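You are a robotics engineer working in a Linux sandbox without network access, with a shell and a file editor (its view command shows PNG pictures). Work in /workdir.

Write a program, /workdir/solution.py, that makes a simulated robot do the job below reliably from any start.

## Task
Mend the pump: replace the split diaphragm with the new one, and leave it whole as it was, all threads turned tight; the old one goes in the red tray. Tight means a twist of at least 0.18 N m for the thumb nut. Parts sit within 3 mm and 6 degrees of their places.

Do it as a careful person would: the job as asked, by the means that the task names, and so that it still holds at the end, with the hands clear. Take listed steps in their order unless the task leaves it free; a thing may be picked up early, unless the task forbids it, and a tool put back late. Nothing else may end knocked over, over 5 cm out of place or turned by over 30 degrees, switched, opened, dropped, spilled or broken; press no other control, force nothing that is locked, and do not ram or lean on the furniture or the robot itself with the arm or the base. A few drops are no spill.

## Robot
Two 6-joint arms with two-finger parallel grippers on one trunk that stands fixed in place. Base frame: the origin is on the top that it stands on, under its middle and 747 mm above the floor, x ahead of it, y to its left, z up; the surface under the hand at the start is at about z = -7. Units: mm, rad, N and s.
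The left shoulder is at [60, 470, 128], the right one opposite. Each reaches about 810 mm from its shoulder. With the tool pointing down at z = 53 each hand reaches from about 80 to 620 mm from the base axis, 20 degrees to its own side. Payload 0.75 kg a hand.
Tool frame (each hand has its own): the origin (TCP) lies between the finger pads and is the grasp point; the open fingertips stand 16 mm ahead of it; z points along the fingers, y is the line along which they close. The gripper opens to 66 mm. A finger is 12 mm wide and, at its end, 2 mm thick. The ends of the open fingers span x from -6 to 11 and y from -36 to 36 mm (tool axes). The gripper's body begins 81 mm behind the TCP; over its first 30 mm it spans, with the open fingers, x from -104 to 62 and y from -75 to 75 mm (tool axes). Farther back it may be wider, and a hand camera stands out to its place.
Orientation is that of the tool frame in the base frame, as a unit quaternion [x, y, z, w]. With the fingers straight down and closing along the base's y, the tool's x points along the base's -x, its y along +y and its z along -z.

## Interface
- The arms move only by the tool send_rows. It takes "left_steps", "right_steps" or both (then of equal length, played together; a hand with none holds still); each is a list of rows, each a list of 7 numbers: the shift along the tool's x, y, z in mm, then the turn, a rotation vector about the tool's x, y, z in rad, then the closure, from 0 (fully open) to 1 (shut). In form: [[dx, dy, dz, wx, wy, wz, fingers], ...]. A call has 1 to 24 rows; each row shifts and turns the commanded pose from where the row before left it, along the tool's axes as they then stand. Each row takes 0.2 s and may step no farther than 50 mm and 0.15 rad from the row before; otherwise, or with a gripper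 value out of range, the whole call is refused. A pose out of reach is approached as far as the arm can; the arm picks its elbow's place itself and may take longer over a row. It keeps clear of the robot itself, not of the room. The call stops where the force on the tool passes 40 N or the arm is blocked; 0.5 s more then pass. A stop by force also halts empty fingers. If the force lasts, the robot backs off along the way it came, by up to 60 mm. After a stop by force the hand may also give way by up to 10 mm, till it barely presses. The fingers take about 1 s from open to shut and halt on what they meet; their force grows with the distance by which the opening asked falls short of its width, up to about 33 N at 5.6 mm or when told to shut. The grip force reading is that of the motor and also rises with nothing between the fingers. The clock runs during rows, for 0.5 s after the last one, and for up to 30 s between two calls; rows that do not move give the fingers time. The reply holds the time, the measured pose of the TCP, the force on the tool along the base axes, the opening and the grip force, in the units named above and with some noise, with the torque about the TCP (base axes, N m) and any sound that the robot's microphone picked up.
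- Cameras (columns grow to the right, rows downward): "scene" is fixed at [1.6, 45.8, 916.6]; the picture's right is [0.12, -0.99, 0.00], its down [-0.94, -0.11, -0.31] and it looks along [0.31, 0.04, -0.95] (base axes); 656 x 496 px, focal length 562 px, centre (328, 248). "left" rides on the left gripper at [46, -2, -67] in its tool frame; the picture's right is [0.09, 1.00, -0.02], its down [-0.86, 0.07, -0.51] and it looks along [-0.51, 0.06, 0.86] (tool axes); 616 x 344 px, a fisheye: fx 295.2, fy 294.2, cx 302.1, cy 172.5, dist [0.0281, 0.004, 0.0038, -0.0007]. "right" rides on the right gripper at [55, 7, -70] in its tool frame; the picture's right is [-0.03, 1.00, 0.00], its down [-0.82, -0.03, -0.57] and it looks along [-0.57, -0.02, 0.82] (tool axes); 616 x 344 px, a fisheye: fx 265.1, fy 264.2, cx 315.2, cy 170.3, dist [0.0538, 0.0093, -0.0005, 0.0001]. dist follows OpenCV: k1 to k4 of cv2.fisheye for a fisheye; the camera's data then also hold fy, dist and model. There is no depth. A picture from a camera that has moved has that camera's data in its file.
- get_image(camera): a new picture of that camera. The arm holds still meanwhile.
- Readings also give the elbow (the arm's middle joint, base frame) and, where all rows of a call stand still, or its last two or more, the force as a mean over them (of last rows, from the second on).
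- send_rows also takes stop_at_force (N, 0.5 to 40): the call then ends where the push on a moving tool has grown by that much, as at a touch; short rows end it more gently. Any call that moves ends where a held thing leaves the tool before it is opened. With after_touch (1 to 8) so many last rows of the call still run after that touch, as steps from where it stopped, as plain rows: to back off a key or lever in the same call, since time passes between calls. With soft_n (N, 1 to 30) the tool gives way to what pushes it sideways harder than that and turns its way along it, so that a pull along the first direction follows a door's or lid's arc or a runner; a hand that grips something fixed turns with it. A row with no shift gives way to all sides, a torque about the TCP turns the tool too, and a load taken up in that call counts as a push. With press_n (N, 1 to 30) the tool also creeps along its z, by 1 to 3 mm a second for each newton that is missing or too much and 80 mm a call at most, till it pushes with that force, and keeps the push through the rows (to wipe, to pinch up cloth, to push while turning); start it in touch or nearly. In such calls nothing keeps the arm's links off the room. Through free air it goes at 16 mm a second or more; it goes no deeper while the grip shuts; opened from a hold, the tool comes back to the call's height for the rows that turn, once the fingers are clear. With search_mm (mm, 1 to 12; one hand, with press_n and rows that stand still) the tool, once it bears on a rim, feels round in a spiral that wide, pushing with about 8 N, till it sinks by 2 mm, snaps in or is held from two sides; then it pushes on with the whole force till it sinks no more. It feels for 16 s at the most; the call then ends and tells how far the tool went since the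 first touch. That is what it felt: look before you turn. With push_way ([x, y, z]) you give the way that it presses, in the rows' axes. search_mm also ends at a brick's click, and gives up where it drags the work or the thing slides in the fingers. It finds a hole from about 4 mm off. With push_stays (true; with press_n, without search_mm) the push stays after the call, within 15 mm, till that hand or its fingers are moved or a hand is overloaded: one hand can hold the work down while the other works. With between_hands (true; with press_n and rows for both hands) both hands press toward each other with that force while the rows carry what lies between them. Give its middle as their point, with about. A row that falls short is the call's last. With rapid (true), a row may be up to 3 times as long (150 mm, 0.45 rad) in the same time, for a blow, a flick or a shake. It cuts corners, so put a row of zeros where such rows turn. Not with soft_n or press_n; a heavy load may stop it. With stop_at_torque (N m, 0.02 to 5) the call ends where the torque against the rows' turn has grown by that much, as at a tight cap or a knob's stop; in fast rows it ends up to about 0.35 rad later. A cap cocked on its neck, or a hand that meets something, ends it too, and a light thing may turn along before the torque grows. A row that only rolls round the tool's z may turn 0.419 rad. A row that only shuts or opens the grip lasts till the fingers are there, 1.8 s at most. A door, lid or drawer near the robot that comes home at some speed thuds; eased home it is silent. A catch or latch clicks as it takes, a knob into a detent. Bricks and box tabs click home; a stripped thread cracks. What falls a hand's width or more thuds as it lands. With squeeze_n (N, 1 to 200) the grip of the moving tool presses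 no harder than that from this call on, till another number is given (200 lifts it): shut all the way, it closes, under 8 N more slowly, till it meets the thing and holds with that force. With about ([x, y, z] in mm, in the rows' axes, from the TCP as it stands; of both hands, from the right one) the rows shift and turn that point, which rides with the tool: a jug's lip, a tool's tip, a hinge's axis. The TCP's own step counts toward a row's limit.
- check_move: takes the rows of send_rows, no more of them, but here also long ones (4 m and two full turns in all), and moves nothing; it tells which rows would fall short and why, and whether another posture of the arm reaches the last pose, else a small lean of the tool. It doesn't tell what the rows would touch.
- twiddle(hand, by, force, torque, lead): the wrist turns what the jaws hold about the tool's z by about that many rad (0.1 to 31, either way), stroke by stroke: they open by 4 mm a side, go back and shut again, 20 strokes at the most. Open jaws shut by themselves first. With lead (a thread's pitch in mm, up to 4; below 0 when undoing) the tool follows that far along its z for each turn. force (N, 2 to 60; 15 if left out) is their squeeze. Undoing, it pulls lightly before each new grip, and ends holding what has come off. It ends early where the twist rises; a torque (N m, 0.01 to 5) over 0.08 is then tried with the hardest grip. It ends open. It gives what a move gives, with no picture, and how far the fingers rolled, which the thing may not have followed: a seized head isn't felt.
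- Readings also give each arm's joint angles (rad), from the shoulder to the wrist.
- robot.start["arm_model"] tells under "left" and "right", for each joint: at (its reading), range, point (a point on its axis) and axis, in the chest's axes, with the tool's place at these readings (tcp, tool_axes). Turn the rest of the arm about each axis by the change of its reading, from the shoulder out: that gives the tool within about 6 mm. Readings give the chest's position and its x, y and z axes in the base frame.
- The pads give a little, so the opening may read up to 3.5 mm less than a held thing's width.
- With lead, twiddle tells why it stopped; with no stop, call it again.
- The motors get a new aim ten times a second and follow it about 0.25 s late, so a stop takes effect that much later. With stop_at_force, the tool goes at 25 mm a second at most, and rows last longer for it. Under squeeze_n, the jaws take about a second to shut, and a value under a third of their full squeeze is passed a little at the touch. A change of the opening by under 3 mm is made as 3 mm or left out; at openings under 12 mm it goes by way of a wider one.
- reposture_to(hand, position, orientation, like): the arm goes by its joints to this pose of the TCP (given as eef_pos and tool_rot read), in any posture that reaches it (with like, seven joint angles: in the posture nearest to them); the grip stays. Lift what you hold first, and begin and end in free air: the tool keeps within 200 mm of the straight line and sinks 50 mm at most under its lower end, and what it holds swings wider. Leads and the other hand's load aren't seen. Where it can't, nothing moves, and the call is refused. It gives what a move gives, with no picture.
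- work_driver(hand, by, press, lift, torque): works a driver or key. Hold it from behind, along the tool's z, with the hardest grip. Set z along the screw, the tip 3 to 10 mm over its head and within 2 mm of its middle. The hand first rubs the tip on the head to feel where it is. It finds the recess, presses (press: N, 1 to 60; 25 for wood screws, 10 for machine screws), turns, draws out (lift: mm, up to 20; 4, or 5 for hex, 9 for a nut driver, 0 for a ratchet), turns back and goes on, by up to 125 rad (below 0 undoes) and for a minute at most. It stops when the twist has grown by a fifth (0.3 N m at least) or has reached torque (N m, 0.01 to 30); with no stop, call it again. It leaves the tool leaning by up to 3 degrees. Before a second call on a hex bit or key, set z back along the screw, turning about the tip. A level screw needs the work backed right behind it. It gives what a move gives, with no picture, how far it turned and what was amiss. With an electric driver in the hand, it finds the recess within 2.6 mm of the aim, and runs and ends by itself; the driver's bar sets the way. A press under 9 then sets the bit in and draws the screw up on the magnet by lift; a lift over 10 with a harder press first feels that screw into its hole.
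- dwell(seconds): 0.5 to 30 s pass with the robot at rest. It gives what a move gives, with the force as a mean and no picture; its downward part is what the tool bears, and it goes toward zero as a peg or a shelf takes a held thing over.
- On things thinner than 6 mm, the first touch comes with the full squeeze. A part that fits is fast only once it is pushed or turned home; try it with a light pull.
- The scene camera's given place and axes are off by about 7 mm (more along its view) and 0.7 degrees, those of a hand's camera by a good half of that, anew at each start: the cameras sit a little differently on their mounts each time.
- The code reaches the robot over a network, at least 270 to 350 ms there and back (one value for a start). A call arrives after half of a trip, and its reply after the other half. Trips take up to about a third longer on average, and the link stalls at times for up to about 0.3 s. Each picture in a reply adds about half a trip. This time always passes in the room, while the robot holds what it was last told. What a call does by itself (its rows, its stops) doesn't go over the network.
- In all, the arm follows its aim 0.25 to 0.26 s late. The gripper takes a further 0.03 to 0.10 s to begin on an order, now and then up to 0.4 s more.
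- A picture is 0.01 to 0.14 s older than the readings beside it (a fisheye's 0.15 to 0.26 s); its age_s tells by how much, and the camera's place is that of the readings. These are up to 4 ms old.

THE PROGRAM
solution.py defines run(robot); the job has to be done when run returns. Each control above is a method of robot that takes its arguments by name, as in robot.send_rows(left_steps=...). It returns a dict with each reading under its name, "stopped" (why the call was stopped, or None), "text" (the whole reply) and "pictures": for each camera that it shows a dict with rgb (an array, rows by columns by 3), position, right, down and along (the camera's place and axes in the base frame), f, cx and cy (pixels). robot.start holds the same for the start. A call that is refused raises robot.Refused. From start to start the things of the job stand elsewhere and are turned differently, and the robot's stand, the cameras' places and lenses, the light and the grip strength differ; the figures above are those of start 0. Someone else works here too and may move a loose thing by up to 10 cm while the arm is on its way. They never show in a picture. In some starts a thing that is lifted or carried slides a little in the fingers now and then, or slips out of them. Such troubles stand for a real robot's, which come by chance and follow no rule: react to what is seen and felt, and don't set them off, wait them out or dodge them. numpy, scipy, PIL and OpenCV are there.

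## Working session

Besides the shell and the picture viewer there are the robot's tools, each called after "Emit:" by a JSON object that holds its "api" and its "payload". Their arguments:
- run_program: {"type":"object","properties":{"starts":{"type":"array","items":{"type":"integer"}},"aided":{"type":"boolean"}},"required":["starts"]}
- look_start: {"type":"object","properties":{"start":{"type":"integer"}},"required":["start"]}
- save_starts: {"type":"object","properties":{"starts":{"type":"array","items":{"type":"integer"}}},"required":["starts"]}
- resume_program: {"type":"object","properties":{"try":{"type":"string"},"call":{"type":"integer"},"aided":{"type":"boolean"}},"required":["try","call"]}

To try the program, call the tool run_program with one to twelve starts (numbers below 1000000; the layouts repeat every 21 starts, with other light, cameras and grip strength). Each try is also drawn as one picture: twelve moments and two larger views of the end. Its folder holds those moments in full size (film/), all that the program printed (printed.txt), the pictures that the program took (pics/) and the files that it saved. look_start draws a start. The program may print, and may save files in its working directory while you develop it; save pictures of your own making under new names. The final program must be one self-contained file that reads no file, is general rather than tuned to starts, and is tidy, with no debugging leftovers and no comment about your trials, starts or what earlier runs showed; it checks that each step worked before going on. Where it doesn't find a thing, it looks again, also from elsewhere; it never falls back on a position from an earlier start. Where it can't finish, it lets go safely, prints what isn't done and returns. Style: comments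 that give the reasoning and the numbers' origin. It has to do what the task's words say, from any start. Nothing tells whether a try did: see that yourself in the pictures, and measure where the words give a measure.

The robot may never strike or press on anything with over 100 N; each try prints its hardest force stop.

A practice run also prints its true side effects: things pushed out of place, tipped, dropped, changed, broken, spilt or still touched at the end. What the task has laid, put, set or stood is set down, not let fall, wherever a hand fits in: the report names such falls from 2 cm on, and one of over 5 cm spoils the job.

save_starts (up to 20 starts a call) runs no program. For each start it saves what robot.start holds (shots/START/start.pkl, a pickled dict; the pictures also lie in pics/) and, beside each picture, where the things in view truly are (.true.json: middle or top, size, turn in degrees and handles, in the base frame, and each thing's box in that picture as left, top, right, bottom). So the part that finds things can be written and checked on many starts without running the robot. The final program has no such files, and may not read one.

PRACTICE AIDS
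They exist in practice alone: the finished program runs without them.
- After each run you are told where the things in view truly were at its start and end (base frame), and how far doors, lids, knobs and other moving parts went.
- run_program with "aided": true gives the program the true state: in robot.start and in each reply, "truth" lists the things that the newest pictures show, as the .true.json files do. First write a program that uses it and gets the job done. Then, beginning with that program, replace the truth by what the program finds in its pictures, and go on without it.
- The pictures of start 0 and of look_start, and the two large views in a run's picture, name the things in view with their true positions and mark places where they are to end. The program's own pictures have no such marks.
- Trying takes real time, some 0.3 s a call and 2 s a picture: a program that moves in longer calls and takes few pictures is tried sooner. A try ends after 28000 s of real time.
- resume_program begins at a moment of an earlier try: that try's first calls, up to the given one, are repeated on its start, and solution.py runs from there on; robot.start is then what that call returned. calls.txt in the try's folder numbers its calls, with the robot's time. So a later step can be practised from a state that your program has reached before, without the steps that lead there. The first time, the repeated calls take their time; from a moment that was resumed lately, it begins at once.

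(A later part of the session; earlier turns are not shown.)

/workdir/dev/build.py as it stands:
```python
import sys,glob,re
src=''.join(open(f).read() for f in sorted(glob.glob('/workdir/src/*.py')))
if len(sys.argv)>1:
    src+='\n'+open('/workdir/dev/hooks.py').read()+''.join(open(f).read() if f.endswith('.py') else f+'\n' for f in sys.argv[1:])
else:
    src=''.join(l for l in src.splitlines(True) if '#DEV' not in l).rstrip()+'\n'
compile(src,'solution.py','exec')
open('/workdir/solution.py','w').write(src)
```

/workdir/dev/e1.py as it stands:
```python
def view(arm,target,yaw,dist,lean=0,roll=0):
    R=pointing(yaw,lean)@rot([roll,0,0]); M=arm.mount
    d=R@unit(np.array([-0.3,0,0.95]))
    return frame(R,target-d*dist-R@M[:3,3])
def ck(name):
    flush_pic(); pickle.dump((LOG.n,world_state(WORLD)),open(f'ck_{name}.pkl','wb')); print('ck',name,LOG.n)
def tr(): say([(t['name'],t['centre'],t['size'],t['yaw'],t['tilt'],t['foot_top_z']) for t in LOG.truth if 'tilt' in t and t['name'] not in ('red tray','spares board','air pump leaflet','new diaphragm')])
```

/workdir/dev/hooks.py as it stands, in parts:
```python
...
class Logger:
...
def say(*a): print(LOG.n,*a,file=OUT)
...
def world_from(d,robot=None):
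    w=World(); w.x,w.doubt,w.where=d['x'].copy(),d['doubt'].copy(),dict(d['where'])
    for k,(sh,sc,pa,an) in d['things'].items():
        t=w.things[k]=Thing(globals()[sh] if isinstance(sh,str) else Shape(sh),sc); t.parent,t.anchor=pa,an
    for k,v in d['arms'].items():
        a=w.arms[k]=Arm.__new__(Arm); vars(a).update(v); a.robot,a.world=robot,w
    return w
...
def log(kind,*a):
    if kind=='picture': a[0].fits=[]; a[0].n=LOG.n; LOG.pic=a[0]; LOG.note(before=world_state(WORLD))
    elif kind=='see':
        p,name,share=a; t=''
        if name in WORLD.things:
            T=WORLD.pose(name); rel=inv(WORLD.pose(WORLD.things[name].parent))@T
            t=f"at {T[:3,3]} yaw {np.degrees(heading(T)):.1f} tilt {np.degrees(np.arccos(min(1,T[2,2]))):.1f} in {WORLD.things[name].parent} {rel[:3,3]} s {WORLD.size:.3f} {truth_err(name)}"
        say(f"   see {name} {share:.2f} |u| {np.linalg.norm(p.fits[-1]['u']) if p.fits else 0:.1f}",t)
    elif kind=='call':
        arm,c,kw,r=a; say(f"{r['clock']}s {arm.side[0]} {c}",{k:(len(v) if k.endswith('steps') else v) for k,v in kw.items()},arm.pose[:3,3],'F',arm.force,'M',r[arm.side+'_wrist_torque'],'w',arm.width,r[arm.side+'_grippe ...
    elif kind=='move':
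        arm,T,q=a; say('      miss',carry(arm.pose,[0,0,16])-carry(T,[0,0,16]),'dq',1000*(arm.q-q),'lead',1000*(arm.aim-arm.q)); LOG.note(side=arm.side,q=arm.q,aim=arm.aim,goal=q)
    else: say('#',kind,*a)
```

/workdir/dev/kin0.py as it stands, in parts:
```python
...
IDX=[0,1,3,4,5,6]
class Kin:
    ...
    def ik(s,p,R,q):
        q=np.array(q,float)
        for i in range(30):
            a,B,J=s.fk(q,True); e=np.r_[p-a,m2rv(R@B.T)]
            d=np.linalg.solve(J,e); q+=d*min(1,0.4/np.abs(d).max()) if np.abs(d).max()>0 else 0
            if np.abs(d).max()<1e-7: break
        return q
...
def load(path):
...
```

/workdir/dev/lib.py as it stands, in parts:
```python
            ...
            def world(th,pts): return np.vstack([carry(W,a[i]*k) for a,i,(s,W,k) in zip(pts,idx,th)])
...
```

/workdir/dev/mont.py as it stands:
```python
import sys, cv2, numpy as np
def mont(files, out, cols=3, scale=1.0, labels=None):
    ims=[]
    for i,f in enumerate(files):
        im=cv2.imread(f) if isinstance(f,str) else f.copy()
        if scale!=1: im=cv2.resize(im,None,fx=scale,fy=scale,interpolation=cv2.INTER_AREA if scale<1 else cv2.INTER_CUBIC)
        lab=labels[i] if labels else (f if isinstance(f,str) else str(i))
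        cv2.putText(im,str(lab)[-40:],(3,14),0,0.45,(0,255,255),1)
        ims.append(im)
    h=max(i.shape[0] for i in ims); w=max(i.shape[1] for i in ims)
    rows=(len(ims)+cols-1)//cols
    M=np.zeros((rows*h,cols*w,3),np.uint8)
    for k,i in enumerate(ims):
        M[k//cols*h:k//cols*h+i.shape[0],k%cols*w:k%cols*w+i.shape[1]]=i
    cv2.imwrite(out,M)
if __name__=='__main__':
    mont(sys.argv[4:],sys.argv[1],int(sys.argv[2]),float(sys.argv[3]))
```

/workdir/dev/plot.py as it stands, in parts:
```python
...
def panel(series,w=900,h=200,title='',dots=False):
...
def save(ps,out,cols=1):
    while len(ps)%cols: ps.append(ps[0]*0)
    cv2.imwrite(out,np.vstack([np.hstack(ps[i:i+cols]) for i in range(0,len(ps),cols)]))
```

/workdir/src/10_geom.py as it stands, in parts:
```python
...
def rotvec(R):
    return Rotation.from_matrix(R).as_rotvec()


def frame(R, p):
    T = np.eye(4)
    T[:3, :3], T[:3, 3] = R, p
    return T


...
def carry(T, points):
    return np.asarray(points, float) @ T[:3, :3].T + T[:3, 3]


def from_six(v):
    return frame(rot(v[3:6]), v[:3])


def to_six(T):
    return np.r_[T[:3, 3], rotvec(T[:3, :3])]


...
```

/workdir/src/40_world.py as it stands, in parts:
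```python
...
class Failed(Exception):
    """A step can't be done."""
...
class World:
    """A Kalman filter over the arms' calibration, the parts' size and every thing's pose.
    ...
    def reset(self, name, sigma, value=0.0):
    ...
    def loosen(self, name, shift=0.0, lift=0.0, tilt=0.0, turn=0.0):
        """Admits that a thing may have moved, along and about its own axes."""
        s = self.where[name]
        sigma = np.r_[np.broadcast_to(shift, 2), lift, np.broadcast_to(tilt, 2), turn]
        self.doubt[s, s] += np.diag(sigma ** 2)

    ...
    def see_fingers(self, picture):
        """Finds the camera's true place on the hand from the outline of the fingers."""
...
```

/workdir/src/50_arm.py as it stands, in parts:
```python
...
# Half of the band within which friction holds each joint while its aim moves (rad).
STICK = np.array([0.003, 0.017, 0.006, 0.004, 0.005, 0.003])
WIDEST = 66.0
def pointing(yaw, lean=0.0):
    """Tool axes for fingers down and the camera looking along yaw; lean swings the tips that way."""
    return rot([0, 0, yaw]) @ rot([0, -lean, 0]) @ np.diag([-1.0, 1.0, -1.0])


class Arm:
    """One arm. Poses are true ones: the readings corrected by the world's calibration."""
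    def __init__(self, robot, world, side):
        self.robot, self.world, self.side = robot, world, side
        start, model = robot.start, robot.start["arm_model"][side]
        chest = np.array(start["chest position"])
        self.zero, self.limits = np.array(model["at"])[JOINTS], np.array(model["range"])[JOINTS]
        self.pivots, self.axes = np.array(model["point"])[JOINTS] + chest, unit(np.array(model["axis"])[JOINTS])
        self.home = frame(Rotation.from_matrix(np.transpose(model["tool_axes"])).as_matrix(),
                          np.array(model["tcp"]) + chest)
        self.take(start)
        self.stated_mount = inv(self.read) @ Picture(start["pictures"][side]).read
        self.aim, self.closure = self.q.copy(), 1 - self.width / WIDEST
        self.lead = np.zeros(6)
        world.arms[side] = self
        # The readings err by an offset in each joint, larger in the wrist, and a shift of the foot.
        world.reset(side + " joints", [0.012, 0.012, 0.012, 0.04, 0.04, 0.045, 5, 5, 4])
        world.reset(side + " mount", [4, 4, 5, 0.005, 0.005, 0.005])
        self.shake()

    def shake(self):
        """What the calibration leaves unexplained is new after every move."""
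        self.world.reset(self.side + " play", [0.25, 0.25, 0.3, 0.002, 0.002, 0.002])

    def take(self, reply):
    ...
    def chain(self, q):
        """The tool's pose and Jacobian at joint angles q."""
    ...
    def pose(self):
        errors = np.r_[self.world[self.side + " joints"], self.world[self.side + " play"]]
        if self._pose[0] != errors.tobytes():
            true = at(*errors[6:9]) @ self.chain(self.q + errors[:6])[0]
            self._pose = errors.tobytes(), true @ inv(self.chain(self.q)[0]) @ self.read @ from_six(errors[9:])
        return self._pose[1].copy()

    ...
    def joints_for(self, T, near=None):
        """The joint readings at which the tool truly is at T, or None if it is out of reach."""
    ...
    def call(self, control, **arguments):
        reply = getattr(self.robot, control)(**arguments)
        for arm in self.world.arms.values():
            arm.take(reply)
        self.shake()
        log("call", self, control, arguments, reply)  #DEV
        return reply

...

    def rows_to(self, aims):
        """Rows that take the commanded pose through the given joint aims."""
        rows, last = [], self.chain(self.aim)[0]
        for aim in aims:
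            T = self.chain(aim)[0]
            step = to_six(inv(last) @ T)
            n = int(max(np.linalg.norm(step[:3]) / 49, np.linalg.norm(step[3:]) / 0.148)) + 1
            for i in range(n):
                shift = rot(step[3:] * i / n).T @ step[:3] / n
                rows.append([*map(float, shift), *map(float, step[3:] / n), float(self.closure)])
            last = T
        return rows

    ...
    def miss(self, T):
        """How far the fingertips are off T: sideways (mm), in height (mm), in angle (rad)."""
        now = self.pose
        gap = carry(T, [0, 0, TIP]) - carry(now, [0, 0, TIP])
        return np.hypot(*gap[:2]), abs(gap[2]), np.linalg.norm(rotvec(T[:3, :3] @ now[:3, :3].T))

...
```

View /workdir/view/a.png

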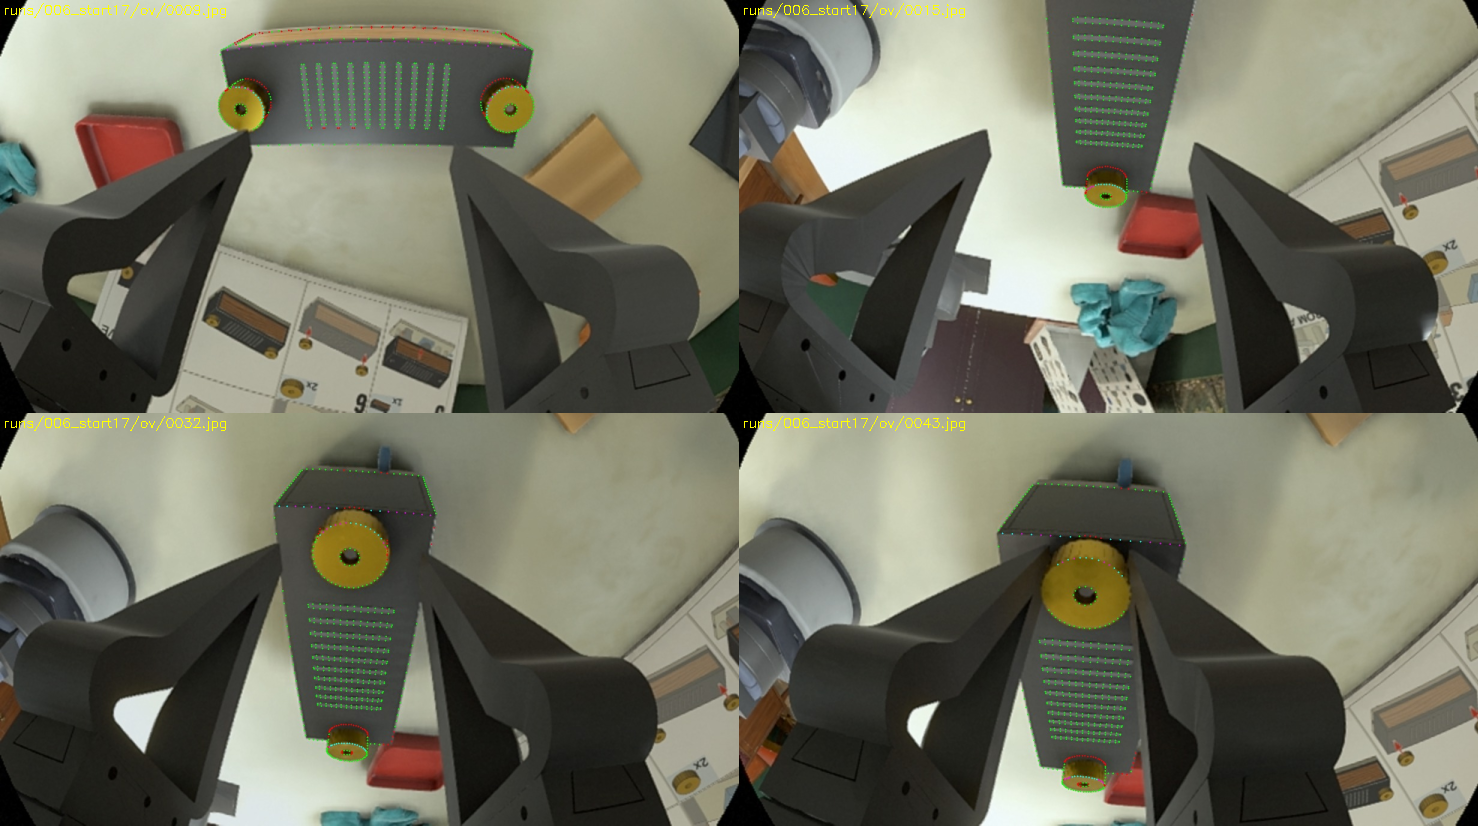

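```bash
cd /workdir && python3 - <<'E'
s=open('src/50_arm.py').read()
a=s.index('    def rows_to(')
s=s[:a]+'''    def slack(self, q):
        """Half of the band within which friction holds each joint; the shoulder's grows with reach."""
        reach = np.linalg.norm(self.chain(q)[0][:2, 3] - self.pivots[0, :2])
        return STICK + 4e-5 * reach * SHOULDER

    def lead(self, q, edge):
        """How far the aims must be ahead of q; edge is where in its band each joint is (-1 to 1)."""
        return self.bias + (edge - SHOULDER) * self.slack(q)

    def forget_aim(self):
        """The robot has set the commanded pose to the measured one."""
        self.aim, self.bias = self.q.copy(), 0.01 * SHOULDER
        self.edge = SHOULDER - self.bias / self.slack(self.q)

    def send(self, aims, **options):
        """Plays joint aims, one row for each, or more where a row can't be that long."""
        rows, last = [], self.chain(self.aim)[0]
        for aim in aims:
            T = self.chain(aim)[0]
            step = to_six(inv(last) @ T)
            only_rolls = np.abs(step[:5]).max() < 1e-6
            n = int(max(np.linalg.norm(step[:3]) / 49, np.linalg.norm(step[3:]) / (0.41 if only_rolls else 0.148))) + 1
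            rows += [np.r_[rot(step[3:] * i / n).T @ step[:3] / n, step[3:] / n, self.closure].round(6).tolist()
                     for i in range(n)]
            last = T
        for i in range(0, len(rows), 24):
            reply = self.call("send_rows", **{self.side + "_steps": rows[i:i + 24]}, **options)
            if reply["stopped"]:
                break
        self.aim = np.array(aims[-1])
        if "now the measured one" in reply["text"] or np.abs(self.aim - self.q).max() > 0.15:
            self.forget_aim()
        return reply

    def play(self, path, learn=True, **options):
        """Takes the joints along a path, leading each by its friction, and learns from the miss."""
        aims, first, last, edge = [], self.q, self.q, self.edge
        for q in path:
            edge = np.where(abs(q - last) > 0.0004, np.sign(q - last), edge)
            aims.append(q + self.lead(q, edge))
            last = q
        # Left at the edge of its band a joint creeps on, so the aims ease off at the end.
        self.edge = np.clip(edge, -0.5, 0.5)
        reply = self.send(aims + [aims[-1], last + self.lead(last, self.edge)], **options)
        if learn and not reply["stopped"]:
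            stuck = (abs(edge) == 1) & (abs(self.q - first) < 0.3 * abs(last - first))
            self.bias = self.bias + np.clip(0.8 * (last - self.q), -0.02, 0.02) + 0.15 * stuck * edge * self.slack(last)
        log("move", self, last)  #DEV
        return reply

    def path(self, T, step, start=None):
        """Joint readings along the straight line to T, with the wrist rolling the way it can."""
        q, first = (self.q, self.pose) if start is None else start
        goal = self.joints_for(T)
        if goal is None:
            raise Failed("a pose is out of reach")
        errors = self.world[self.side + " joints"]
        n = int(max(np.linalg.norm(T[:3, 3] - first[:3, 3]) / step, np.abs(goal - q)[3:].max() / 0.13)) + 1
        path = []
        for t in np.arange(1, n) / n:
            between = q + t * (goal - q)
            R = self.chain(between + errors[:6])[0][:3, :3]
            exact = self.joints_for(frame(R, first[:3, 3] + t * (T[:3, 3] - first[:3, 3])), between)
            path.append(between if exact is None or abs(exact[5] - between[5]) > 1.5 else exact)
        return path + [goal]

    def move(self, *poses, step=25.0, **options):
        """A move through the poses; the end is right to within a millimetre or two."""
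        path, start = [], None
        for T in poses:
            path += self.path(T, step, start)
            start = path[-1], T
        return self.play(path, **options)

    def settle(self, T, side=0.4, height=0.6, point=(0, 0, TIP), tries=8):
        """Nudges the joints until a point of the tool is where it would be with the tool at T."""
        for _ in range(tries):
            now = self.pose
            gap = carry(T, point) - carry(now, point)
            log("gap", gap)  #DEV
            if (np.hypot(*gap[:2]) < side and abs(gap[2]) < height
                    and np.linalg.norm(rotvec(T[:3, :3] @ now[:3, :3].T)) < 0.02):
                return True
            goal = self.joints_for(T, self.q)
            if goal is None:
                raise Failed("a pose is out of reach")
            # The big joints can't make tiny steps, so the wrist makes up for what they would do.
            step, J = goal - self.q, self.chain(self.q)[1]
            J = J[:3] + np.cross(J[3:].T, now[:3, :3] @ point).T
            step[abs(step) < [0.004, 0, 0.005, 0, 0, 0.003]] = 0
            step[[1, 3, 4]] += np.linalg.solve(J[:, [1, 3, 4]], gap - J @ step)
            if abs(step[1] * J[2, 1]) < 0.7 * height:
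                step[1] = 0
                step[3:5] += np.linalg.solve(J[:2, 3:5], (gap - J @ step)[:2])
            self.play([self.q + step])
        return False

    def roll(self, angle, speed=0.4, **options):
        """Turns the last joint alone; positive is anticlockwise seen from above."""
        n = int(abs(angle) / speed) + 1
        rows = [[0.0] * 5 + [-angle / n, self.closure]] * n
        for i in range(0, n, 24):
            reply = self.call("send_rows", **{self.side + "_steps": rows[i:i + 24]}, **options)
            if reply["stopped"]:
                break
        self.aim[5] += angle * np.sign(self.axes[5, 2])
        if "now the measured one" in reply["text"] or np.abs(self.aim - self.q).max() > 0.3:
            self.forget_aim()
        return reply

    def open(self, width=WIDEST, **options):
        self.closure = float(np.clip(1 - width / WIDEST, 0, 1))
        return self.call("send_rows", **{self.side + "_steps": [[0.0] * 6 + [self.closure]] * 2}, **options)
'''
s=s.replace('STICK = np.array([0.003, 0.017, 0.006, 0.004, 0.005, 0.003])','STICK = np.array([0.0025, 0.001, 0.007, 0.0025, 0.004, 0.0025])\nSHOULDER = np.eye(6)[1]')
s=s.replace('''        self.aim, self.closure = self.q.copy(), 1 - self.width / WIDEST
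        self.lead = np.zeros(6)
''','''        self.closure = 0.0
        self.forget_aim()
''')
s=s.replace('''            arm.take(reply)
        self.shake()''','''            arm.take(reply)
            if arm is not self:                           # a waiting arm's command is set anew
                arm.forget_aim()
        self.shake()''')
s=s.replace('''            only_rolls = np.abs(step[:5]).max() < 1e-6
''','').replace('(0.41 if only_rolls else 0.148)','0.148')
open('src/50_arm.py','w').write(s)
h=open('dev/hooks.py').read()
a=h.index("        arm,T,q=a; say("); b=h.index("    else: say('#'")
h=h[:a]+"        arm,q=a; say('      miss',(arm.chain(arm.q)[0]-arm.chain(q)[0])[:3,3],'dq',1000*(arm.q-q),'lead',1000*(arm.aim-arm.q),'bias',1000*arm.bias,arm.edge)\n"+h[b:]
open('dev/hooks.py','w').write(h)
E
cat >> dev/e1.py <<'E'
def resume(robot,path):
    global WORLD
    n,d=pickle.load(open('/workdir/runs/'+path,'rb')); robot=Logger(robot,n); w=WORLD=world_from(d,robot)
    return w,w.arms['left'],w.arms['right']
def look(arm,*names):
    p=arm.look()
    for n in names: arm.world.see(p,n)
    return p
def begin(robot):
    global WORLD
    robot=Logger(robot); w=WORLD=World(); L=Arm(robot,w,'left'); R=Arm(robot,w,'right')
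    T={t['name']:t for t in robot.start['truth']}; c=T['pump cover']; yaw=np.radians(c['yaw'])
    w.reset('size',[0.02],c['size'][0]/160)
    w.add('pump',CHASSIS,'table',at(*c['centre'][:2],0,yaw),shift=1,turn=.01)
    w.add('cover',COVER,'pump',at(z=DECK))
    for n,x in (('nut a',-68),('nut b',68)): w.add(n,NUT,'pump',at(x,0,62),lift=1,shift=.1)
    R.move(frame(pointing(0),[280,-420,260]))
    L.move(frame(pointing(-.5),[200,240,120]))
    for g in (66,30): L.open(g); w.see_fingers(L.look())
    L.open()
    mid=carry(w.pose('pump'),[0,0,50])
    for dy,dist,lean,roll in ((1.5,200,0,0),(1.3,150,.35,0),(0.6,160,-.2,.3),(0,180,.3,0),(-.7,160,0,-.3),(-1.5,150,.3,0),(0,170,0,0)):
        L.move(view(L,mid,yaw+dy,dist,lean,roll)); look(L,'cover','nut a','nut b')
    ck('cal'); return w,L,R
E
cat > dev/e2.py <<'E'
def run(robot):
    w,L,R=begin(robot); n='nut a'
    N=w.pose(n); az=np.arctan2(*(N[:2,3]-L.pivots[0,:2])[::-1])
    G=lambda a,dz=0:frame(pointing(az+a),w.pose(n)[:3,3]+[0,0,TIP+3+dz])
    L.move(G(-2,45)); L.open(45); L.move(G(-2,18)); L.settle(G(-2,18)); look(L,'cover',n)
    L.move(G(-2),step=5); L.settle(G(-2)); look(L,'cover',n); ck('a')
    for i in range(9):
        L.settle(G(-2)); L.open(0); r=L.roll(4); w.loosen('pump',shift=2,turn=.03); w.loosen(n,lift=1,shift=.1); look(L,'cover',n); tr(); ck(f'a{i}')
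        L.open(36); L.roll(-4); w.loosen('pump',shift=1,turn=.01); look(L,'cover',n)
E
python3 dev/build.py dev/e1.py dev/e2.py
```

```text
(no output)
```

Emit:
{"api": "run_program", "payload": {"starts": [17], "aided": true}}

```text
start 17: the program ran to its end; ended at 213 s after 124 calls; force stops 0; side effects: none; picture: runs/008_start17/film.png
truly, at the start (base frame, mm): air pump middle [215.0, 65.0, 35.0], turned -72.0 degrees; pump cover middle [217.0, 59.0, 36.0], turned -72.0 degrees; new diaphragm middle [313.0, 370.0, 9.0], turned -102.0 degrees; thumb nut middle [195.0, 127.0, 68.0], turned -72.0 degrees; thumb nut middle [239.0, -8.0, 69.0], turned -131.0 degrees; scrap top [356.0, -136.0, 1.0], turned -80.0 degrees; red tray middle [356.0, -136.0, 8.0], turned -80.0 degrees; spares board middle [251.0, 265.0, 2.0], turned -19.0 degrees; air pump leaflet middle [548.0, 44.0, 130.0], turned -96.0 degrees; teal t-shirt middle [432.0, -432.0, 33.0], its own corners (two of the hem, then the upper outer ends) [[459.0, -491.0, -1.0], [410.0, -443.0, -1.0], [439.0, -326.0, -1.0], [470.0, -407.0, -1.0]], the middle of its top edge [453.0, -416.0, 74.0], 17% lying open
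truly, at the end (base frame, mm): air pump middle [215.0, 67.0, 35.0], turned -73.0 degrees; pump cover middle [217.0, 60.0, 36.0], turned -73.0 degrees; new diaphragm middle [313.0, 370.0, 9.0], turned -102.0 degrees; thumb nut middle [196.0, 128.0, 73.0], turned -177.0 degrees; thumb nut middle [237.0, -7.0, 69.0], turned -132.0 degrees; scrap top [356.0, -136.0, 1.0], turned -80.0 degrees; spares board middle [251.0, 265.0, 2.0], turned -19.0 degrees; teal t-shirt middle [432.0, -432.0, 33.0], its own corners (two of the hem, then the upper outer ends) [[459.0, -491.0, -1.0], [410.0, -443.0, -1.0], [439.0, -326.0, -1.0], [470.0, -407.0, -1.0]], the middle of its top edge [453.0, -416.0, 74.0], 17% lying open; red tray middle [356.0, -136.0, 8.0], turned -80.0 degrees; air pump leaflet middle [548.0, 44.0, 130.0], turned -96.0 degrees
ck cal 21
ck a 32
ck a0 35
ck a1 49
ck a2 63
ck a3 77
ck a4 85
ck a5 94
ck a6 100
ck a7 107
ck a8 121
```

```bash
cd /workdir; awk '$1>=22 && $1<=64' runs/008_start17/out.txt | cut -c1-230; grep -o "^[0-9]* \[('air.*" runs/008_start17/out.txt | sed "s/('pump cover[^)]*)//" | cut -c1-260
```

```text
22 43.1s l send_rows {'left_steps': 18} [196.7 125.6 125.1] F [ 2.3 -5.2 -1. ] M [-0.15, -0.01, 0.03] w 65.9 0.0  
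22       miss [ 1.3 -0.9  0.7] dq [-3.6 -2.9  1.   2.1 -8.3 -0.2] lead [ -1.  -13.6   3.8   5.1   1.2  -3.5] bias [-0.4  9.4  0.5  6.8  1.5 -2.3] [-0.5 -0.5  0.5 -0.5 -0.5 -0.5]
23 44.7s l send_rows {'left_steps': 2} [196.8 125.6 125.1] F [ 1.4 -4.7 -1.5] M [-0.11, 0.03, 0.03] w 44.9 0.0  
24 46.4s l send_rows {'left_steps': 4} [195.9 125.5  99.4] F [ 1.3 -2.1  2.9] M [0.18, 0.13, 0.05] w 44.9 0.1  
24       miss [ 0.6 -1.   2.1] dq [-1.6 -2.2 -4.9  2.1  2.3 -1.3] lead [ 2.4  3.7  8.9  3.5 -2.8 -2.2] bias [ 0.9 11.1  4.4  4.7 -0.3 -1.2] [ 0.5  0.5  0.5 -0.5 -0.5 -0.5]
24 # gap [-0.6  1.1 -2.2]
25 47.9s l send_rows {'left_steps': 3} [195.2 126.6  97.7] F [2.  0.7 1.4] M [-0.11, -0.01, -0.01] w 44.9 0.0  
25       miss [-0.1  0.1  0.4] dq [ 0.6 -1.6  0.6 -0.7  0.2 -0. ] lead [ 1.6  4.9  7.3  6.7  1.4 -2.5] bias [ 0.4 12.4  4.   5.7 -0.5 -1.2] [ 0.5  0.5  0.5  0.5  0.5 -0.5]
25 # gap [ 0.1 -0.1 -0.4]
26    see cover 0.91 |u| 1.4 at [217.1  58.9   8.9] yaw -72.3 tilt 0.0 in pump [ 0.   0.  12.5] s 1.043 | err [ 0.1 -0.1 -1.4] tilt 0 yaw -72.0
26    see nut a 0.56 |u| 0.6 at [195.5 126.5  60. ] yaw -72.3 tilt 0.0 in pump [-71.   -0.   63.7] s 1.043 | err [ 0.5 -0.5 -1.2] tilt 0 yaw -72.0
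27 50.8s l send_rows {'left_steps': 6} [195.3 126.4  77.5] F [ 0.3 -0.5  1.2] M [-0.06, 0.04, 0.03] w 44.9 0.0  
27       miss [-0.2 -0.2 -1.4] dq [-0.4  3.9 -0.1  2.3 -1.2  2.3] lead [-0.4  0.6  7.5  2.2 -1.3 -2.3] bias [ 0.7  9.3  4.   3.5  0.4 -3.1] [-0.5  0.5  0.5 -0.5 -0.5  0.5]
27 # gap [0.3 0.2 1.4]
28 52.2s l send_rows {'left_steps': 3} [195.  127.4  77.8] F [ 2.8 -7.9 -0.7] M [0.16, 0.1, 0.02] w 44.9 0.0  
28       miss [-0.5  0.8 -1.1] dq [ 0.2  3.1  0.   0.6  3.9 -0. ] lead [ -0.8 -17.4   7.5   1.6  -1.5  -1.9] bias [ 0.5  4.4  4.   3.  -2.7 -3.1] [-0.5 -0.5  0.5 -0.5  0.5  0.5]
28 # gap [ 0.6 -0.9  1.2]
29 53.6s l send_rows {'left_steps': 3} [196.  125.5  80.2] F [ 2.5 -8.1 -0.2] M [-0.05, 0.03, 0.02] w 44.9 0.1  
29       miss [ 0.5 -1.1  1.1] dq [ 0.2 -4.6  1.9 -0.8 -8.  -0. ] lead [ -0.9 -14.6   5.6   2.6   3.3  -1.9] bias [ 0.4  8.1  2.5  3.7  3.7 -3.1] [-0.5 -0.5  0.5 -0.5 -0.5  0.5]
29 # gap [-0.6  1.2 -1.2]
30 55.1s l send_rows {'left_steps': 3} [195.4 127.9  79.6] F [ 1.4 -3.7  2.5] M [0.2, 0.1, 0.06] w 44.9 0.0  
30       miss [-0.1  1.3  0.7] dq [-0.6 -3.5  2.4 -0.9  3.1 -0. ] lead [-0.2  3.7  3.6  5.8  2.6 -1.9] bias [ 0.9 13.2  0.6  4.4  1.2 -3.1] [-0.5  0.5  0.5  0.5  0.5  0.5]
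30 # gap [ 0.1 -1.3 -0.7]
31 56.6s l send_rows {'left_steps': 3} [195.7 126.5  78.9] F [-1.   2.9  0.4] M [-0.21, -0.05, -0.03] w 44.9 0.1  
31       miss [ 0.2 -0.2 -0.1] dq [ 0.5  0.6 -0.2 -1.6 -0.8  0. ] lead [-0.8  4.8  4.3  7.2  0.1 -1.9] bias [ 0.5 12.8  0.7  6.   1.9 -3.1] [-0.5  0.5  0.5  0.5 -0.5  0.5]
31 # gap [-0.2  0.1  0.1]
32    see cover 0.83 |u| 1.0 at [217.1  58.9   8.8] yaw -72.3 tilt 0.0 in pump [ 0.   0.  12.5] s 1.043 | err [ 0.1 -0.1 -1.4] tilt 0 yaw -72.0
32    see nut a 0.46 |u| 0.3 at [195.5 126.5  60. ] yaw -72.3 tilt 0.0 in pump [-71.   -0.   63.7] s 1.043 | err [ 0.5 -0.5 -1.2] tilt 0 yaw -72.0
32 # gap [-0.3 -0.1  0.2]
33 58.8s l send_rows {'left_steps': 2} [195.8 126.5  78.8] F [0.1 0.8 2.9] M [0.02, -0.07, 0.13] w 24.2 32.9  
34 62.0s l send_rows {'left_steps': 11} [195.2 126.1  79.2] F [ 0.5 -1.4  9.6] M [0.16, 0.14, -0.04] w 24.2 32.6  
35    see cover 0.69 |u| 0.4 at [217.5  59.    8.7] yaw -72.1 tilt 0.0 in pump [ 0.   0.  12.5] s 1.044 | err [ 0.5 -0.  -1.5] tilt 0 yaw -72.0
35    see nut a 0.68 |u| 0.9 at [195.6 126.5  60.7] yaw -72.1 tilt 0.0 in pump [-71.   -0.   64.4] s 1.043 | err [ 0.6 -0.5 -0.5] tilt 0 yaw 154.0
35 [('air pump', [215.0, 65.0, 35.0], [179.0, 60.0, 74.0], -72.0, 0, [-2.0, 72.0]), ('pump cover', [217.0, 59.0, 36.0], [166.0, 60.0, 51.0], -72.0, 0, [10.0, 61.0]), ('thumb nut', [195.0, 127.0, 68.0], [26.0, 26.0, 14.0], 154.0, 0
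36 65.1s l send_rows {'left_steps': 2} [195.2 126.1  79.2] F [ 0.6 -2.1  0.5] M [-0.02, 0.06, 0.02] w 36.3 0.1  
37 68.2s l send_rows {'left_steps': 11} [195.7 125.9  79.1] F [ 1.6 -2.1  4.6] M [0.19, 0.15, 0.04] w 36.3 0.0  
38    see cover 0.82 |u| 0.8 at [217.4  58.8   8.7] yaw -72.3 tilt 0.0 in pump [ 0.   0.  12.5] s 1.043 | err [ 0.4 -0.2 -1.5] tilt 0 yaw -72.0
38    see nut a 0.49 |u| 0.7 at [195.8 126.4  60.6] yaw -72.3 tilt 0.0 in pump [-71.   -0.   64.4] s 1.043 | err [ 0.8 -0.6 -0.5] tilt 0 yaw 154.0
38 # gap [-0.5  0.8  0.5]
39 70.2s l send_rows {'left_steps': 3} [194.3 127.5  78.4] F [-1.2  3.6 -0.3] M [0.1, 0.08, -0.02] w 36.3 0.2  
39       miss [-0.9  1.  -1.1] dq [ 0.3  2.   1.4  2.2  3.5 -2.8] lead [-1.   2.9 -4.2  5.1  0.4 -1.5] bias [ 0.3 11.2 -0.4  4.3 -0.9 -0.8] [-0.5  0.5 -0.5  0.5  0.5 -0.5]
39 # gap [ 1.6 -1.2  1.3]
40 71.7s l send_rows {'left_steps': 3} [195.8 125.2  79. ] F [ 1.9 -5.6 -1.6] M [0.14, 0.13, 0.05] w 36.3 0.1  
40       miss [-0.1 -1.2 -0.7] dq [ 0.1  1.1  0.9  2.4 -7.3 -0. ] lead [ -1.  -13.6  -4.8   0.6   4.4  -2.1] bias [ 0.3 10.2 -1.1  2.3  4.9 -0.8] [-0.5 -0.5 -0.5 -0.5 -0.5 -0.5]
40 # gap [-0.   1.2  0.6]
41 73.1s l send_rows {'left_steps': 3} [195.5 126.3  80.7] F [ 1.  -3.2 -1.6] M [-0.11, 0.02, -0.01] w 36.3 0.1  
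41       miss [-0.2 -0.1  1.1] dq [ 0.4 -2.6 -0.4  0.4  1.4 -0. ] lead [ -1.4 -10.8  -4.1   0.7   5.6  -2.1] bias [-0.  12.3 -0.7  2.   3.9 -0.8] [-0.5 -0.5 -0.5 -0.5  0.5 -0.5]
41 # gap [ 0.2  0.1 -1.1]
42 74.6s l send_rows {'left_steps': 3} [196.7 127.2  79.9] F [-1.8  4.9 -0.3] M [0.09, 0.05, -0.01] w 36.3 0.0  
42       miss [1.  0.7 0.4] dq [-0.3 -0.9  0.1 -5.8  1.8  5. ] lead [-1.   5.3 -4.3  6.6  0.1 -7.1] bias [ 0.2 13.  -0.8  6.7  2.5 -4.8] [-0.5  0.5 -0.5 -0.5 -0.5 -0.5]
42 # gap [-1.  -0.8 -0.3]
43 76.0s l send_rows {'left_steps': 3} [195.8 126.8  80. ] F [-0.4  4.7  0.4] M [0.2, 0.03, 0.03] w 36.3 0.0  
43       miss [0.  0.4 0. ] dq [ 0.1 -0.1  0.1 -1.3  1.9 -0. ] lead [-1.1  5.3 -4.3  9.2 -1.4 -6.1] bias [ 0.1 13.1 -0.8  7.7  0.3 -4.8] [-0.5  0.5 -0.5  0.5 -0.5 -0.5]
43 # gap [-0.1 -0.4 -0.3]
44 77.6s l send_rows {'left_steps': 3} [195.8 124.9  79.9] F [ 0.2  1.3 -0.2] M [-0.06, 0.08, 0.06] w 36.3 0.0  
44       miss [-0.  -1.5 -0.1] dq [ 0.1  0.3 -0.3  2.9 -6.5  0. ] lead [-1.2  4.9 -4.1  6.1  4.8 -6.1] bias [ 0.1 12.9 -0.6  5.4  5.5 -4.8] [-0.5  0.5 -0.5  0.5 -0.5 -0.5]
44 # gap [-0.   1.6 -0.3]
45 79.2s l send_rows {'left_steps': 3} [194.9 127.3  79.9] F [-1.8  5.2 -1.9] M [-0.22, -0.06, -0.01] w 36.3 0.1  
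45       miss [-0.8  0.9 -0. ] dq [-0.2  0.2 -0.1  2.7  6.  -9. ] lead [-1.   4.8 -4.   1.4  1.6  2.9] bias [ 0.2 12.7 -0.5  2.9  0.8  2.4] [-0.5  0.5 -0.5 -0.5  0.5 -0.5]
45 # gap [ 0.9 -1.  -0.2]
46 80.6s l send_rows {'left_steps': 3} [195.5 126.   79.7] F [-1.4  2.7  0.8] M [0.15, 0.19, 0.03] w 36.3 0.1  
46       miss [-0.2 -0.4 -0.2] dq [-0.2  0.2  0.4  2.5 -2.2 -1.8] lead [-0.8  4.6 -4.4 -0.9  1.   5.4] bias [ 0.4 12.5 -0.8  0.5  2.5  3.8] [-0.5  0.5 -0.5 -0.5 -0.5  0.5]
47 82.3s l send_rows {'left_steps': 2} [195.6 126.1  79.7] F [-2.   4.1  0.4] M [0.19, 0.08, -0.02] w 24.6 32.9  
48 85.4s l send_rows {'left_steps': 11} [195.7 126.1  80.2] F [-2.2  3.   7.3] M [0.17, 0.02, -0.05] w 24.6 33.2  
49    see cover 0.71 |u| 0.3 at [217.6  58.5   8.7] yaw -72.1 tilt 0.0 in pump [ 0.   0.  12.5] s 1.043 | err [ 0.6 -0.5 -1.6] tilt 0 yaw -72.0
49    see nut a 0.67 |u| 0.9 at [195.7 126.   61.3] yaw -72.1 tilt 0.0 in pump [-71.   -0.1  65.2] s 1.043 | err [ 0.7  0.  -0.9] tilt 0 yaw 23.0
49 [('air pump', [215.0, 65.0, 35.0], [179.0, 60.0, 74.0], -72.0, 0, [-2.0, 72.0]), ('pump cover', [217.0, 59.0, 36.0], [166.0, 60.0, 51.0], -72.0, 0, [10.0, 61.0]), ('thumb nut', [195.0, 126.0, 69.0], [26.0, 26.0, 14.0], 23.0, 0,
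50 88.0s l send_rows {'left_steps': 2} [195.7 126.1  80.1] F [ 0.6 -0.3  1.2] M [0.03, 0.07, -0.02] w 35.5 0.1  
51 91.1s l send_rows {'left_steps': 11} [196.6 125.8  80.1] F [-0.7  2.2  0.9] M [0.1, 0.06, 0.05] w 35.5 0.0  
52    see cover 0.83 |u| 0.6 at [217.3  58.5   8.6] yaw -72.3 tilt 0.0 in pump [ 0.   0.  12.5] s 1.043 | err [ 0.3 -0.5 -1.6] tilt 0 yaw -72.0
52    see nut a 0.53 |u| 0.8 at [195.7 126.2  61.2] yaw -72.3 tilt 0.0 in pump [-71.   -0.   65.1] s 1.043 | err [ 0.7  0.2 -1. ] tilt 0 yaw 23.0
52 # gap [-1.1  0.4 -0.1]
53 93.2s l send_rows {'left_steps': 3} [196.2 126.4  80.1] F [-1.8  4.4 -1.3] M [-0.18, -0.08, 0.0] w 35.5 0.1  
53       miss [0.6 0.2 0. ] dq [ 0.4 -0.1  0.2 -4.3 -0.3  6.5] lead [-1.2  4.8 -4.5  6.   4.9 -3.9] bias [ 0.1 12.6 -1.   4.3  2.8 -1.4] [-0.5  0.5 -0.5  0.5  0.5 -0.5]
53 # gap [-0.6 -0.2  0.1]
54 94.7s l send_rows {'left_steps': 3} [196.2 126.4  80.1] F [-1.   4.9 -1.9] M [-0.25, -0.04, 0.01] w 35.5 0.0  
54       miss [0.6 0.2 0. ] dq [ 0.   0.   0.  -3.3 -0.3  6.5] lead [-1.1  4.8 -4.5  8.9  5.1 -9.1] bias [ 0.1 12.6 -1.   7.3  3.  -6.9] [-0.5  0.5 -0.5  0.5  0.5 -0.5]
54 # gap [-0.6 -0.2  0.1]
55 96.2s l send_rows {'left_steps': 3} [194.9 126.9  80.4] F [-2.3  6.1 -1.2] M [-0.14, -0.16, 0.02] w 35.5 0.0  
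55       miss [-0.7  0.7  0.3] dq [-0.5 -1.1  0.3  3.4  4.4 -3.5] lead [-0.6  5.8 -4.8  5.1  0.6 -4.6] bias [ 0.6 13.5 -1.2  4.6 -0.5 -4.1] [-0.5  0.5 -0.5  0.5  0.5 -0.5]
55 # gap [ 0.8 -0.8 -0.2]
56 97.6s l send_rows {'left_steps': 3} [195.6 125.4  80. ] F [-0.1  0.8  0.9] M [0.15, 0.13, 0.01] w 35.5 0.0  
56       miss [-0.  -0.9 -0.4] dq [ 0.6  0.8  0.2  0.7 -4.6 -3.5] lead [-1.2  4.8 -4.9  2.6  2.1  0.7] bias [ 0.1 12.8 -1.4  4.   3.2 -0.9] [-0.5  0.5 -0.5 -0.5 -0.5  0.5]
56 # gap [0.  0.9 0.1]
57 99.0s l send_rows {'left_steps': 3} [195.4 125.8  80.5] F [-1.6  4.  -0.8] M [-0.23, -0.01, 0.02] w 35.5 0.1  
57       miss [-0.2 -0.3  0.5] dq [ 0.  -0.8 -0.6  1.6  0.  -3.5] lead [-1.2  5.8 -4.3  1.1  5.2  3.9] bias [ 0.1 13.5 -0.9  2.3  3.2  2.3] [-0.5  0.5 -0.5 -0.5  0.5  0.5]
57 # gap [ 0.2  0.4 -0.4]
58 100.5s l send_rows {'left_steps': 3} [196.2 127.5  80.5] F [-2.8  8.  -2.2] M [-0.21, -0.03, 0.02] w 35.5 0.1  
58       miss [ 0.6  1.2 -0. ] dq [-0.1  0.1  0.1 -5.2  4.7  8.5] lead [-1.1  5.5 -4.5  6.2  0.4 -4.9] bias [ 0.2 13.4 -0.9  6.5 -0.6 -4.5] [-0.5  0.5 -0.5 -0.5  0.5  0.5]
58 # gap [-0.6 -1.4 -0.3]
59 101.9s l send_rows {'left_steps': 3} [196.1 125.8  80.4] F [-0.2  3.6  1.4] M [0.24, 0.01, 0.03] w 35.5 0.0  
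59       miss [ 0.4 -0.4 -0. ] dq [-0.5  0.1  0.1 -0.5 -3.   1.5] lead [-0.6  5.5 -4.5  8.2  0.4 -7.2] bias [ 0.5 13.3 -1.   6.9  1.8 -5.7] [-0.5  0.5 -0.5  0.5 -0.5 -0.5]
59 # gap [-0.5  0.5 -0.3]
60 103.4s l send_rows {'left_steps': 3} [194.7 125.7  80.3] F [-2.4  5.  -2. ] M [-0.19, -0.16, -0.03] w 35.5 0.1  
60       miss [-0.9 -0.4 -0.1] dq [ 0.9  0.3 -0.2  3.8 -0.2 -2. ] lead [-1.6  5.1 -4.3  4.3  4.  -4.9] bias [-0.2 13.1 -0.9  3.8  1.9 -4.1] [-0.5  0.5 -0.5  0.5  0.5 -0.5]
61 105.0s l send_rows {'left_steps': 2} [194.5 126.2  80.4] F [-1.7  5.8  0.2] M [-0.11, 0.03, 0.03] w 25.0 32.9  
62 108.1s l send_rows {'left_steps': 11} [196.2 127.8  80.7] F [-2.3  6.1  6.4] M [-0.26, -0.11, -0.07] w 25.0 32.9  
63    see cover 0.70 |u| 0.5 at [217.2  59.2   8.6] yaw -72.2 tilt 0.0 in pump [ 0.   0.  12.5] s 1.043 | err [ 0.2 -0.8 -1.7] tilt 0 yaw -72.0
63    see nut a 0.61 |u| 0.9 at [195.4 126.9  61.9] yaw -72.2 tilt 0.0 in pump [-71.   -0.   65.9] s 1.043 | err [ 0.4 -0.1 -1.3] tilt 0 yaw -108.0
63 [('air pump', [215.0, 66.0, 35.0], [179.0, 60.0, 74.0], -72.0, 0, [-2.0, 72.0]), ('pump cover', [217.0, 60.0, 36.0], [166.0, 60.0, 51.0], -72.0, 0, [10.0, 61.0]), ('thumb nut', [195.0, 127.0, 70.0], [26.0, 26.0, 14.0], -108.0, 
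64 111.1s l send_rows {'left_steps': 2} [196.2 127.8  80.6] F [-0.5 -0.2  0.7] M [0.0, 0.05, 0.03] w 35.9 0.1  
35 [('air pump', [215.0, 65.0, 35.0], [179.0, 60.0, 74.0], -72.0, 0, [-2.0, 72.0]), , ('thumb nut', [195.0, 127.0, 68.0], [26.0, 26.0, 14.0], 154.0, 0, [62.0, 75.0]), ('thumb nut', [239.0, -8.0, 69.0], [26.0, 26.0, 14.0], -131.0, 0, [62.0, 75.0])]
49 [('air pump', [215.0, 65.0, 35.0], [179.0, 60.0, 74.0], -72.0, 0, [-2.0, 72.0]), , ('thumb nut', [195.0, 126.0, 69.0], [26.0, 26.0, 14.0], 23.0, 0, [62.0, 76.0]), ('thumb nut', [239.0, -8.0, 69.0], [26.0, 26.0, 14.0], -131.0, 0, [62.0, 75.0])]
63 [('air pump', [215.0, 66.0, 35.0], [179.0, 60.0, 74.0], -72.0, 0, [-2.0, 72.0]), , ('thumb nut', [195.0, 127.0, 70.0], [26.0, 26.0, 14.0], -108.0, 0, [63.0, 76.0]), ('thumb nut', [238.0, -8.0, 69.0], [26.0, 26.0, 14.0], -131.0, 0, [62.0, 75.0])]
77 [('air pump', [215.0, 65.0, 35.0], [179.0, 60.0, 74.0], -72.0, 0, [-2.0, 72.0]), , ('thumb nut', [195.0, 126.0, 70.0], [26.0, 26.0, 14.0], 120.0, 0, [64.0, 77.0]), ('thumb nut', [239.0, -8.0, 69.0], [26.0, 26.0, 14.0], -131.0, 0, [62.0, 75.0])]
85 [('air pump', [215.0, 65.0, 35.0], [179.0, 60.0, 74.0], -72.0, 0, [-2.0, 72.0]), , ('thumb nut', [195.0, 126.0, 71.0], [26.0, 26.0, 14.0], -11.0, 0, [64.0, 78.0]), ('thumb nut', [239.0, -8.0, 69.0], [26.0, 26.0, 14.0], -131.0, 0, [62.0, 75.0])]
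94 [('air pump', [215.0, 65.0, 35.0], [179.0, 60.0, 74.0], -72.0, 0, [-2.0, 72.0]), , ('thumb nut', [195.0, 127.0, 72.0], [26.0, 26.0, 14.0], -143.0, 0, [65.0, 78.0]), ('thumb nut', [238.0, -8.0, 69.0], [26.0, 26.0, 14.0], -131.0, 0, [62.0, 75.0])]
100 [('air pump', [215.0, 65.0, 35.0], [179.0, 60.0, 74.0], -72.0, 0, [-2.0, 72.0]), , ('thumb nut', [195.0, 127.0, 72.0], [26.0, 26.0, 14.0], 87.0, 0, [65.0, 79.0]), ('thumb nut', [238.0, -8.0, 69.0], [26.0, 26.0, 14.0], -131.0, 0, [62.0, 75.0])]
107 [('air pump', [215.0, 66.0, 35.0], [179.0, 60.0, 74.0], -73.0, 0, [-2.0, 72.0]), , ('thumb nut', [196.0, 127.0, 73.0], [26.0, 26.0, 14.0], -45.0, 0, [66.0, 80.0]), ('thumb nut', [238.0, -8.0, 69.0], [26.0, 26.0, 14.0], -132.0, 0, [62.0, 75.0])]
121 [('air pump', [215.0, 67.0, 35.0], [179.0, 60.0, 74.0], -73.0, 0, [-2.0, 72.0]), , ('thumb nut', [196.0, 128.0, 73.0], [26.0, 26.0, 14.0], -177.0, 0, [67.0, 80.0]), ('thumb nut', [237.0, -7.0, 69.0], [26.0, 26.0, 14.0], -132.0, 0, [62.0, 75.0])]
```

```bash
cd /workdir && cat > dev/an9.py <<'E'
from lib import *
run=sys.argv[1]
L=load(f'/workdir/runs/{run}/log.pkl'); st=L[0][2]; k=Kin(st,'left'); h='left'
C=None; last=st; D=[]; qp=None
for i,(n,kw,r) in enumerate(L):
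    if n=='send_rows':
        if 'left_steps' in kw:
            if C is None: C=frame(*pose(last,h)[::-1])
            q=np.array(r[h+'_joint angles'])[IDX]; A=[]
            for row in kw[h+'_steps']: C=C@from_six(np.array(row)); A.append(C)
            qm=k.ik(*pose(r,h),q); ae=k.ik(C[:3,3],C[:3,:3],q)
            if len(A)==3: 
                a=k.ik(A[0][:3,3],A[0][:3,:3],q); D.append(1000*np.array([a-qp,qm-qp,a-ap,ae-qm]))
            qp=qm; ap=ae
        last=r
D=np.array(D)
save([panel([(D[:,0,j],D[:,1,j])],w=400,h=300,title=f'{j} step vs peak lead',dots=True) for j in range(6)]+[panel([(D[:,2,j],D[:,1,j])],w=400,h=300,title=f'{j} step vs aim step',dots=True) for j in range(3,6)],'/workdir/view/a.png',3)
E
cd dev && python3 an9.py 008_start17
```

```text
(no output)
```

View /workdir/view/a.png

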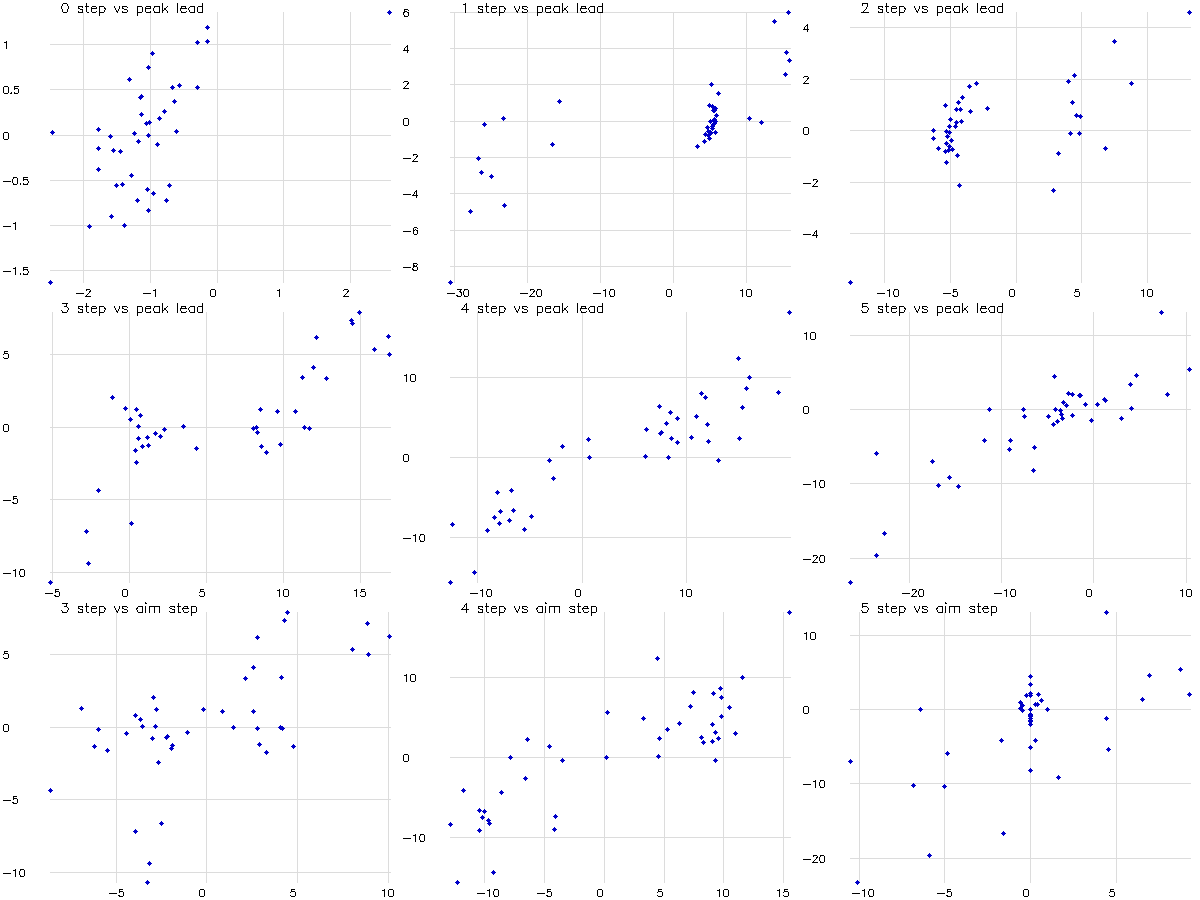

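```bash
cd /workdir && python3 - <<'E'
s=open('src/50_arm.py').read()
s=s.replace('side=0.4, height=0.6,','side=0.7, height=0.8,')
s=s.replace("step[abs(step) < [0.004, 0, 0.005, 0, 0, 0.003]] = 0","step[abs(step) < [0.004, 0, 0.005, 0, 0, 0.008]] = 0")
s=s.replace("""            self.play([self.q + step])
""","""            step[3:5] *= abs(step[3:5]) > min(0.002, 0.9 * abs(step[3:5]).max())
            self.play([self.q + step])
""")
s=s.replace("np.clip(0.8 * (last - self.q), -0.02, 0.02) + 0.15 * stuck * edge * self.slack(last)","np.clip(0.6 * (last - self.q), -0.02, 0.02) + 0.001 * stuck * edge")
open('src/50_arm.py','w').write(s)
s=open('dev/e1.py').read()
a=s.index('def tr()'); b=s.index('def resume')
s=s[:a]+'''def tr(*only):
    for t in LOG.truth:
        if 'tilt' in t and (any(o in t['name'] for o in only) if only else t['name'] not in ('red tray','spares board','air pump leaflet')): say('   T',t['name'],t['centre'],t['size'],'yaw',t['yaw'],'tilt',t['tilt'],t['foot_top_z'])
'''+s[b:]
open('dev/e1.py','w').write(s)
E
cat > dev/e2.py <<'E'
def run(robot):
    w,L,R=resume(robot,'008_start17/ck_a8.pkl'); n='nut a'
    N=w.pose(n); az=np.arctan2(*(N[:2,3]-L.pivots[0,:2])[::-1])
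    G=lambda a,dz=0:frame(pointing(az+a),w.pose(n)[:3,3]+[0,0,TIP+3+dz])
    for i in range(9):
        P=L.pose; L.move(at(z=4)@P,learn=False); look(L); tr('nut','cover')
        L.move(P,learn=False); look(L); tr('nut','cover')
        L.open(36); L.roll(-4); w.loosen('pump',shift=1,turn=.01); look(L,'cover',n);  tr('nut','cover')
        L.settle(G(-2)); L.open(0); r=L.roll(4); w.loosen('pump',shift=2,turn=.03); w.loosen(n,lift=1,shift=.3); look(L,'cover',n); tr('nut'); ck(f'a{i}')
E
python3 dev/build.py dev/e1.py dev/e2.py
```

```text
(no output)
```

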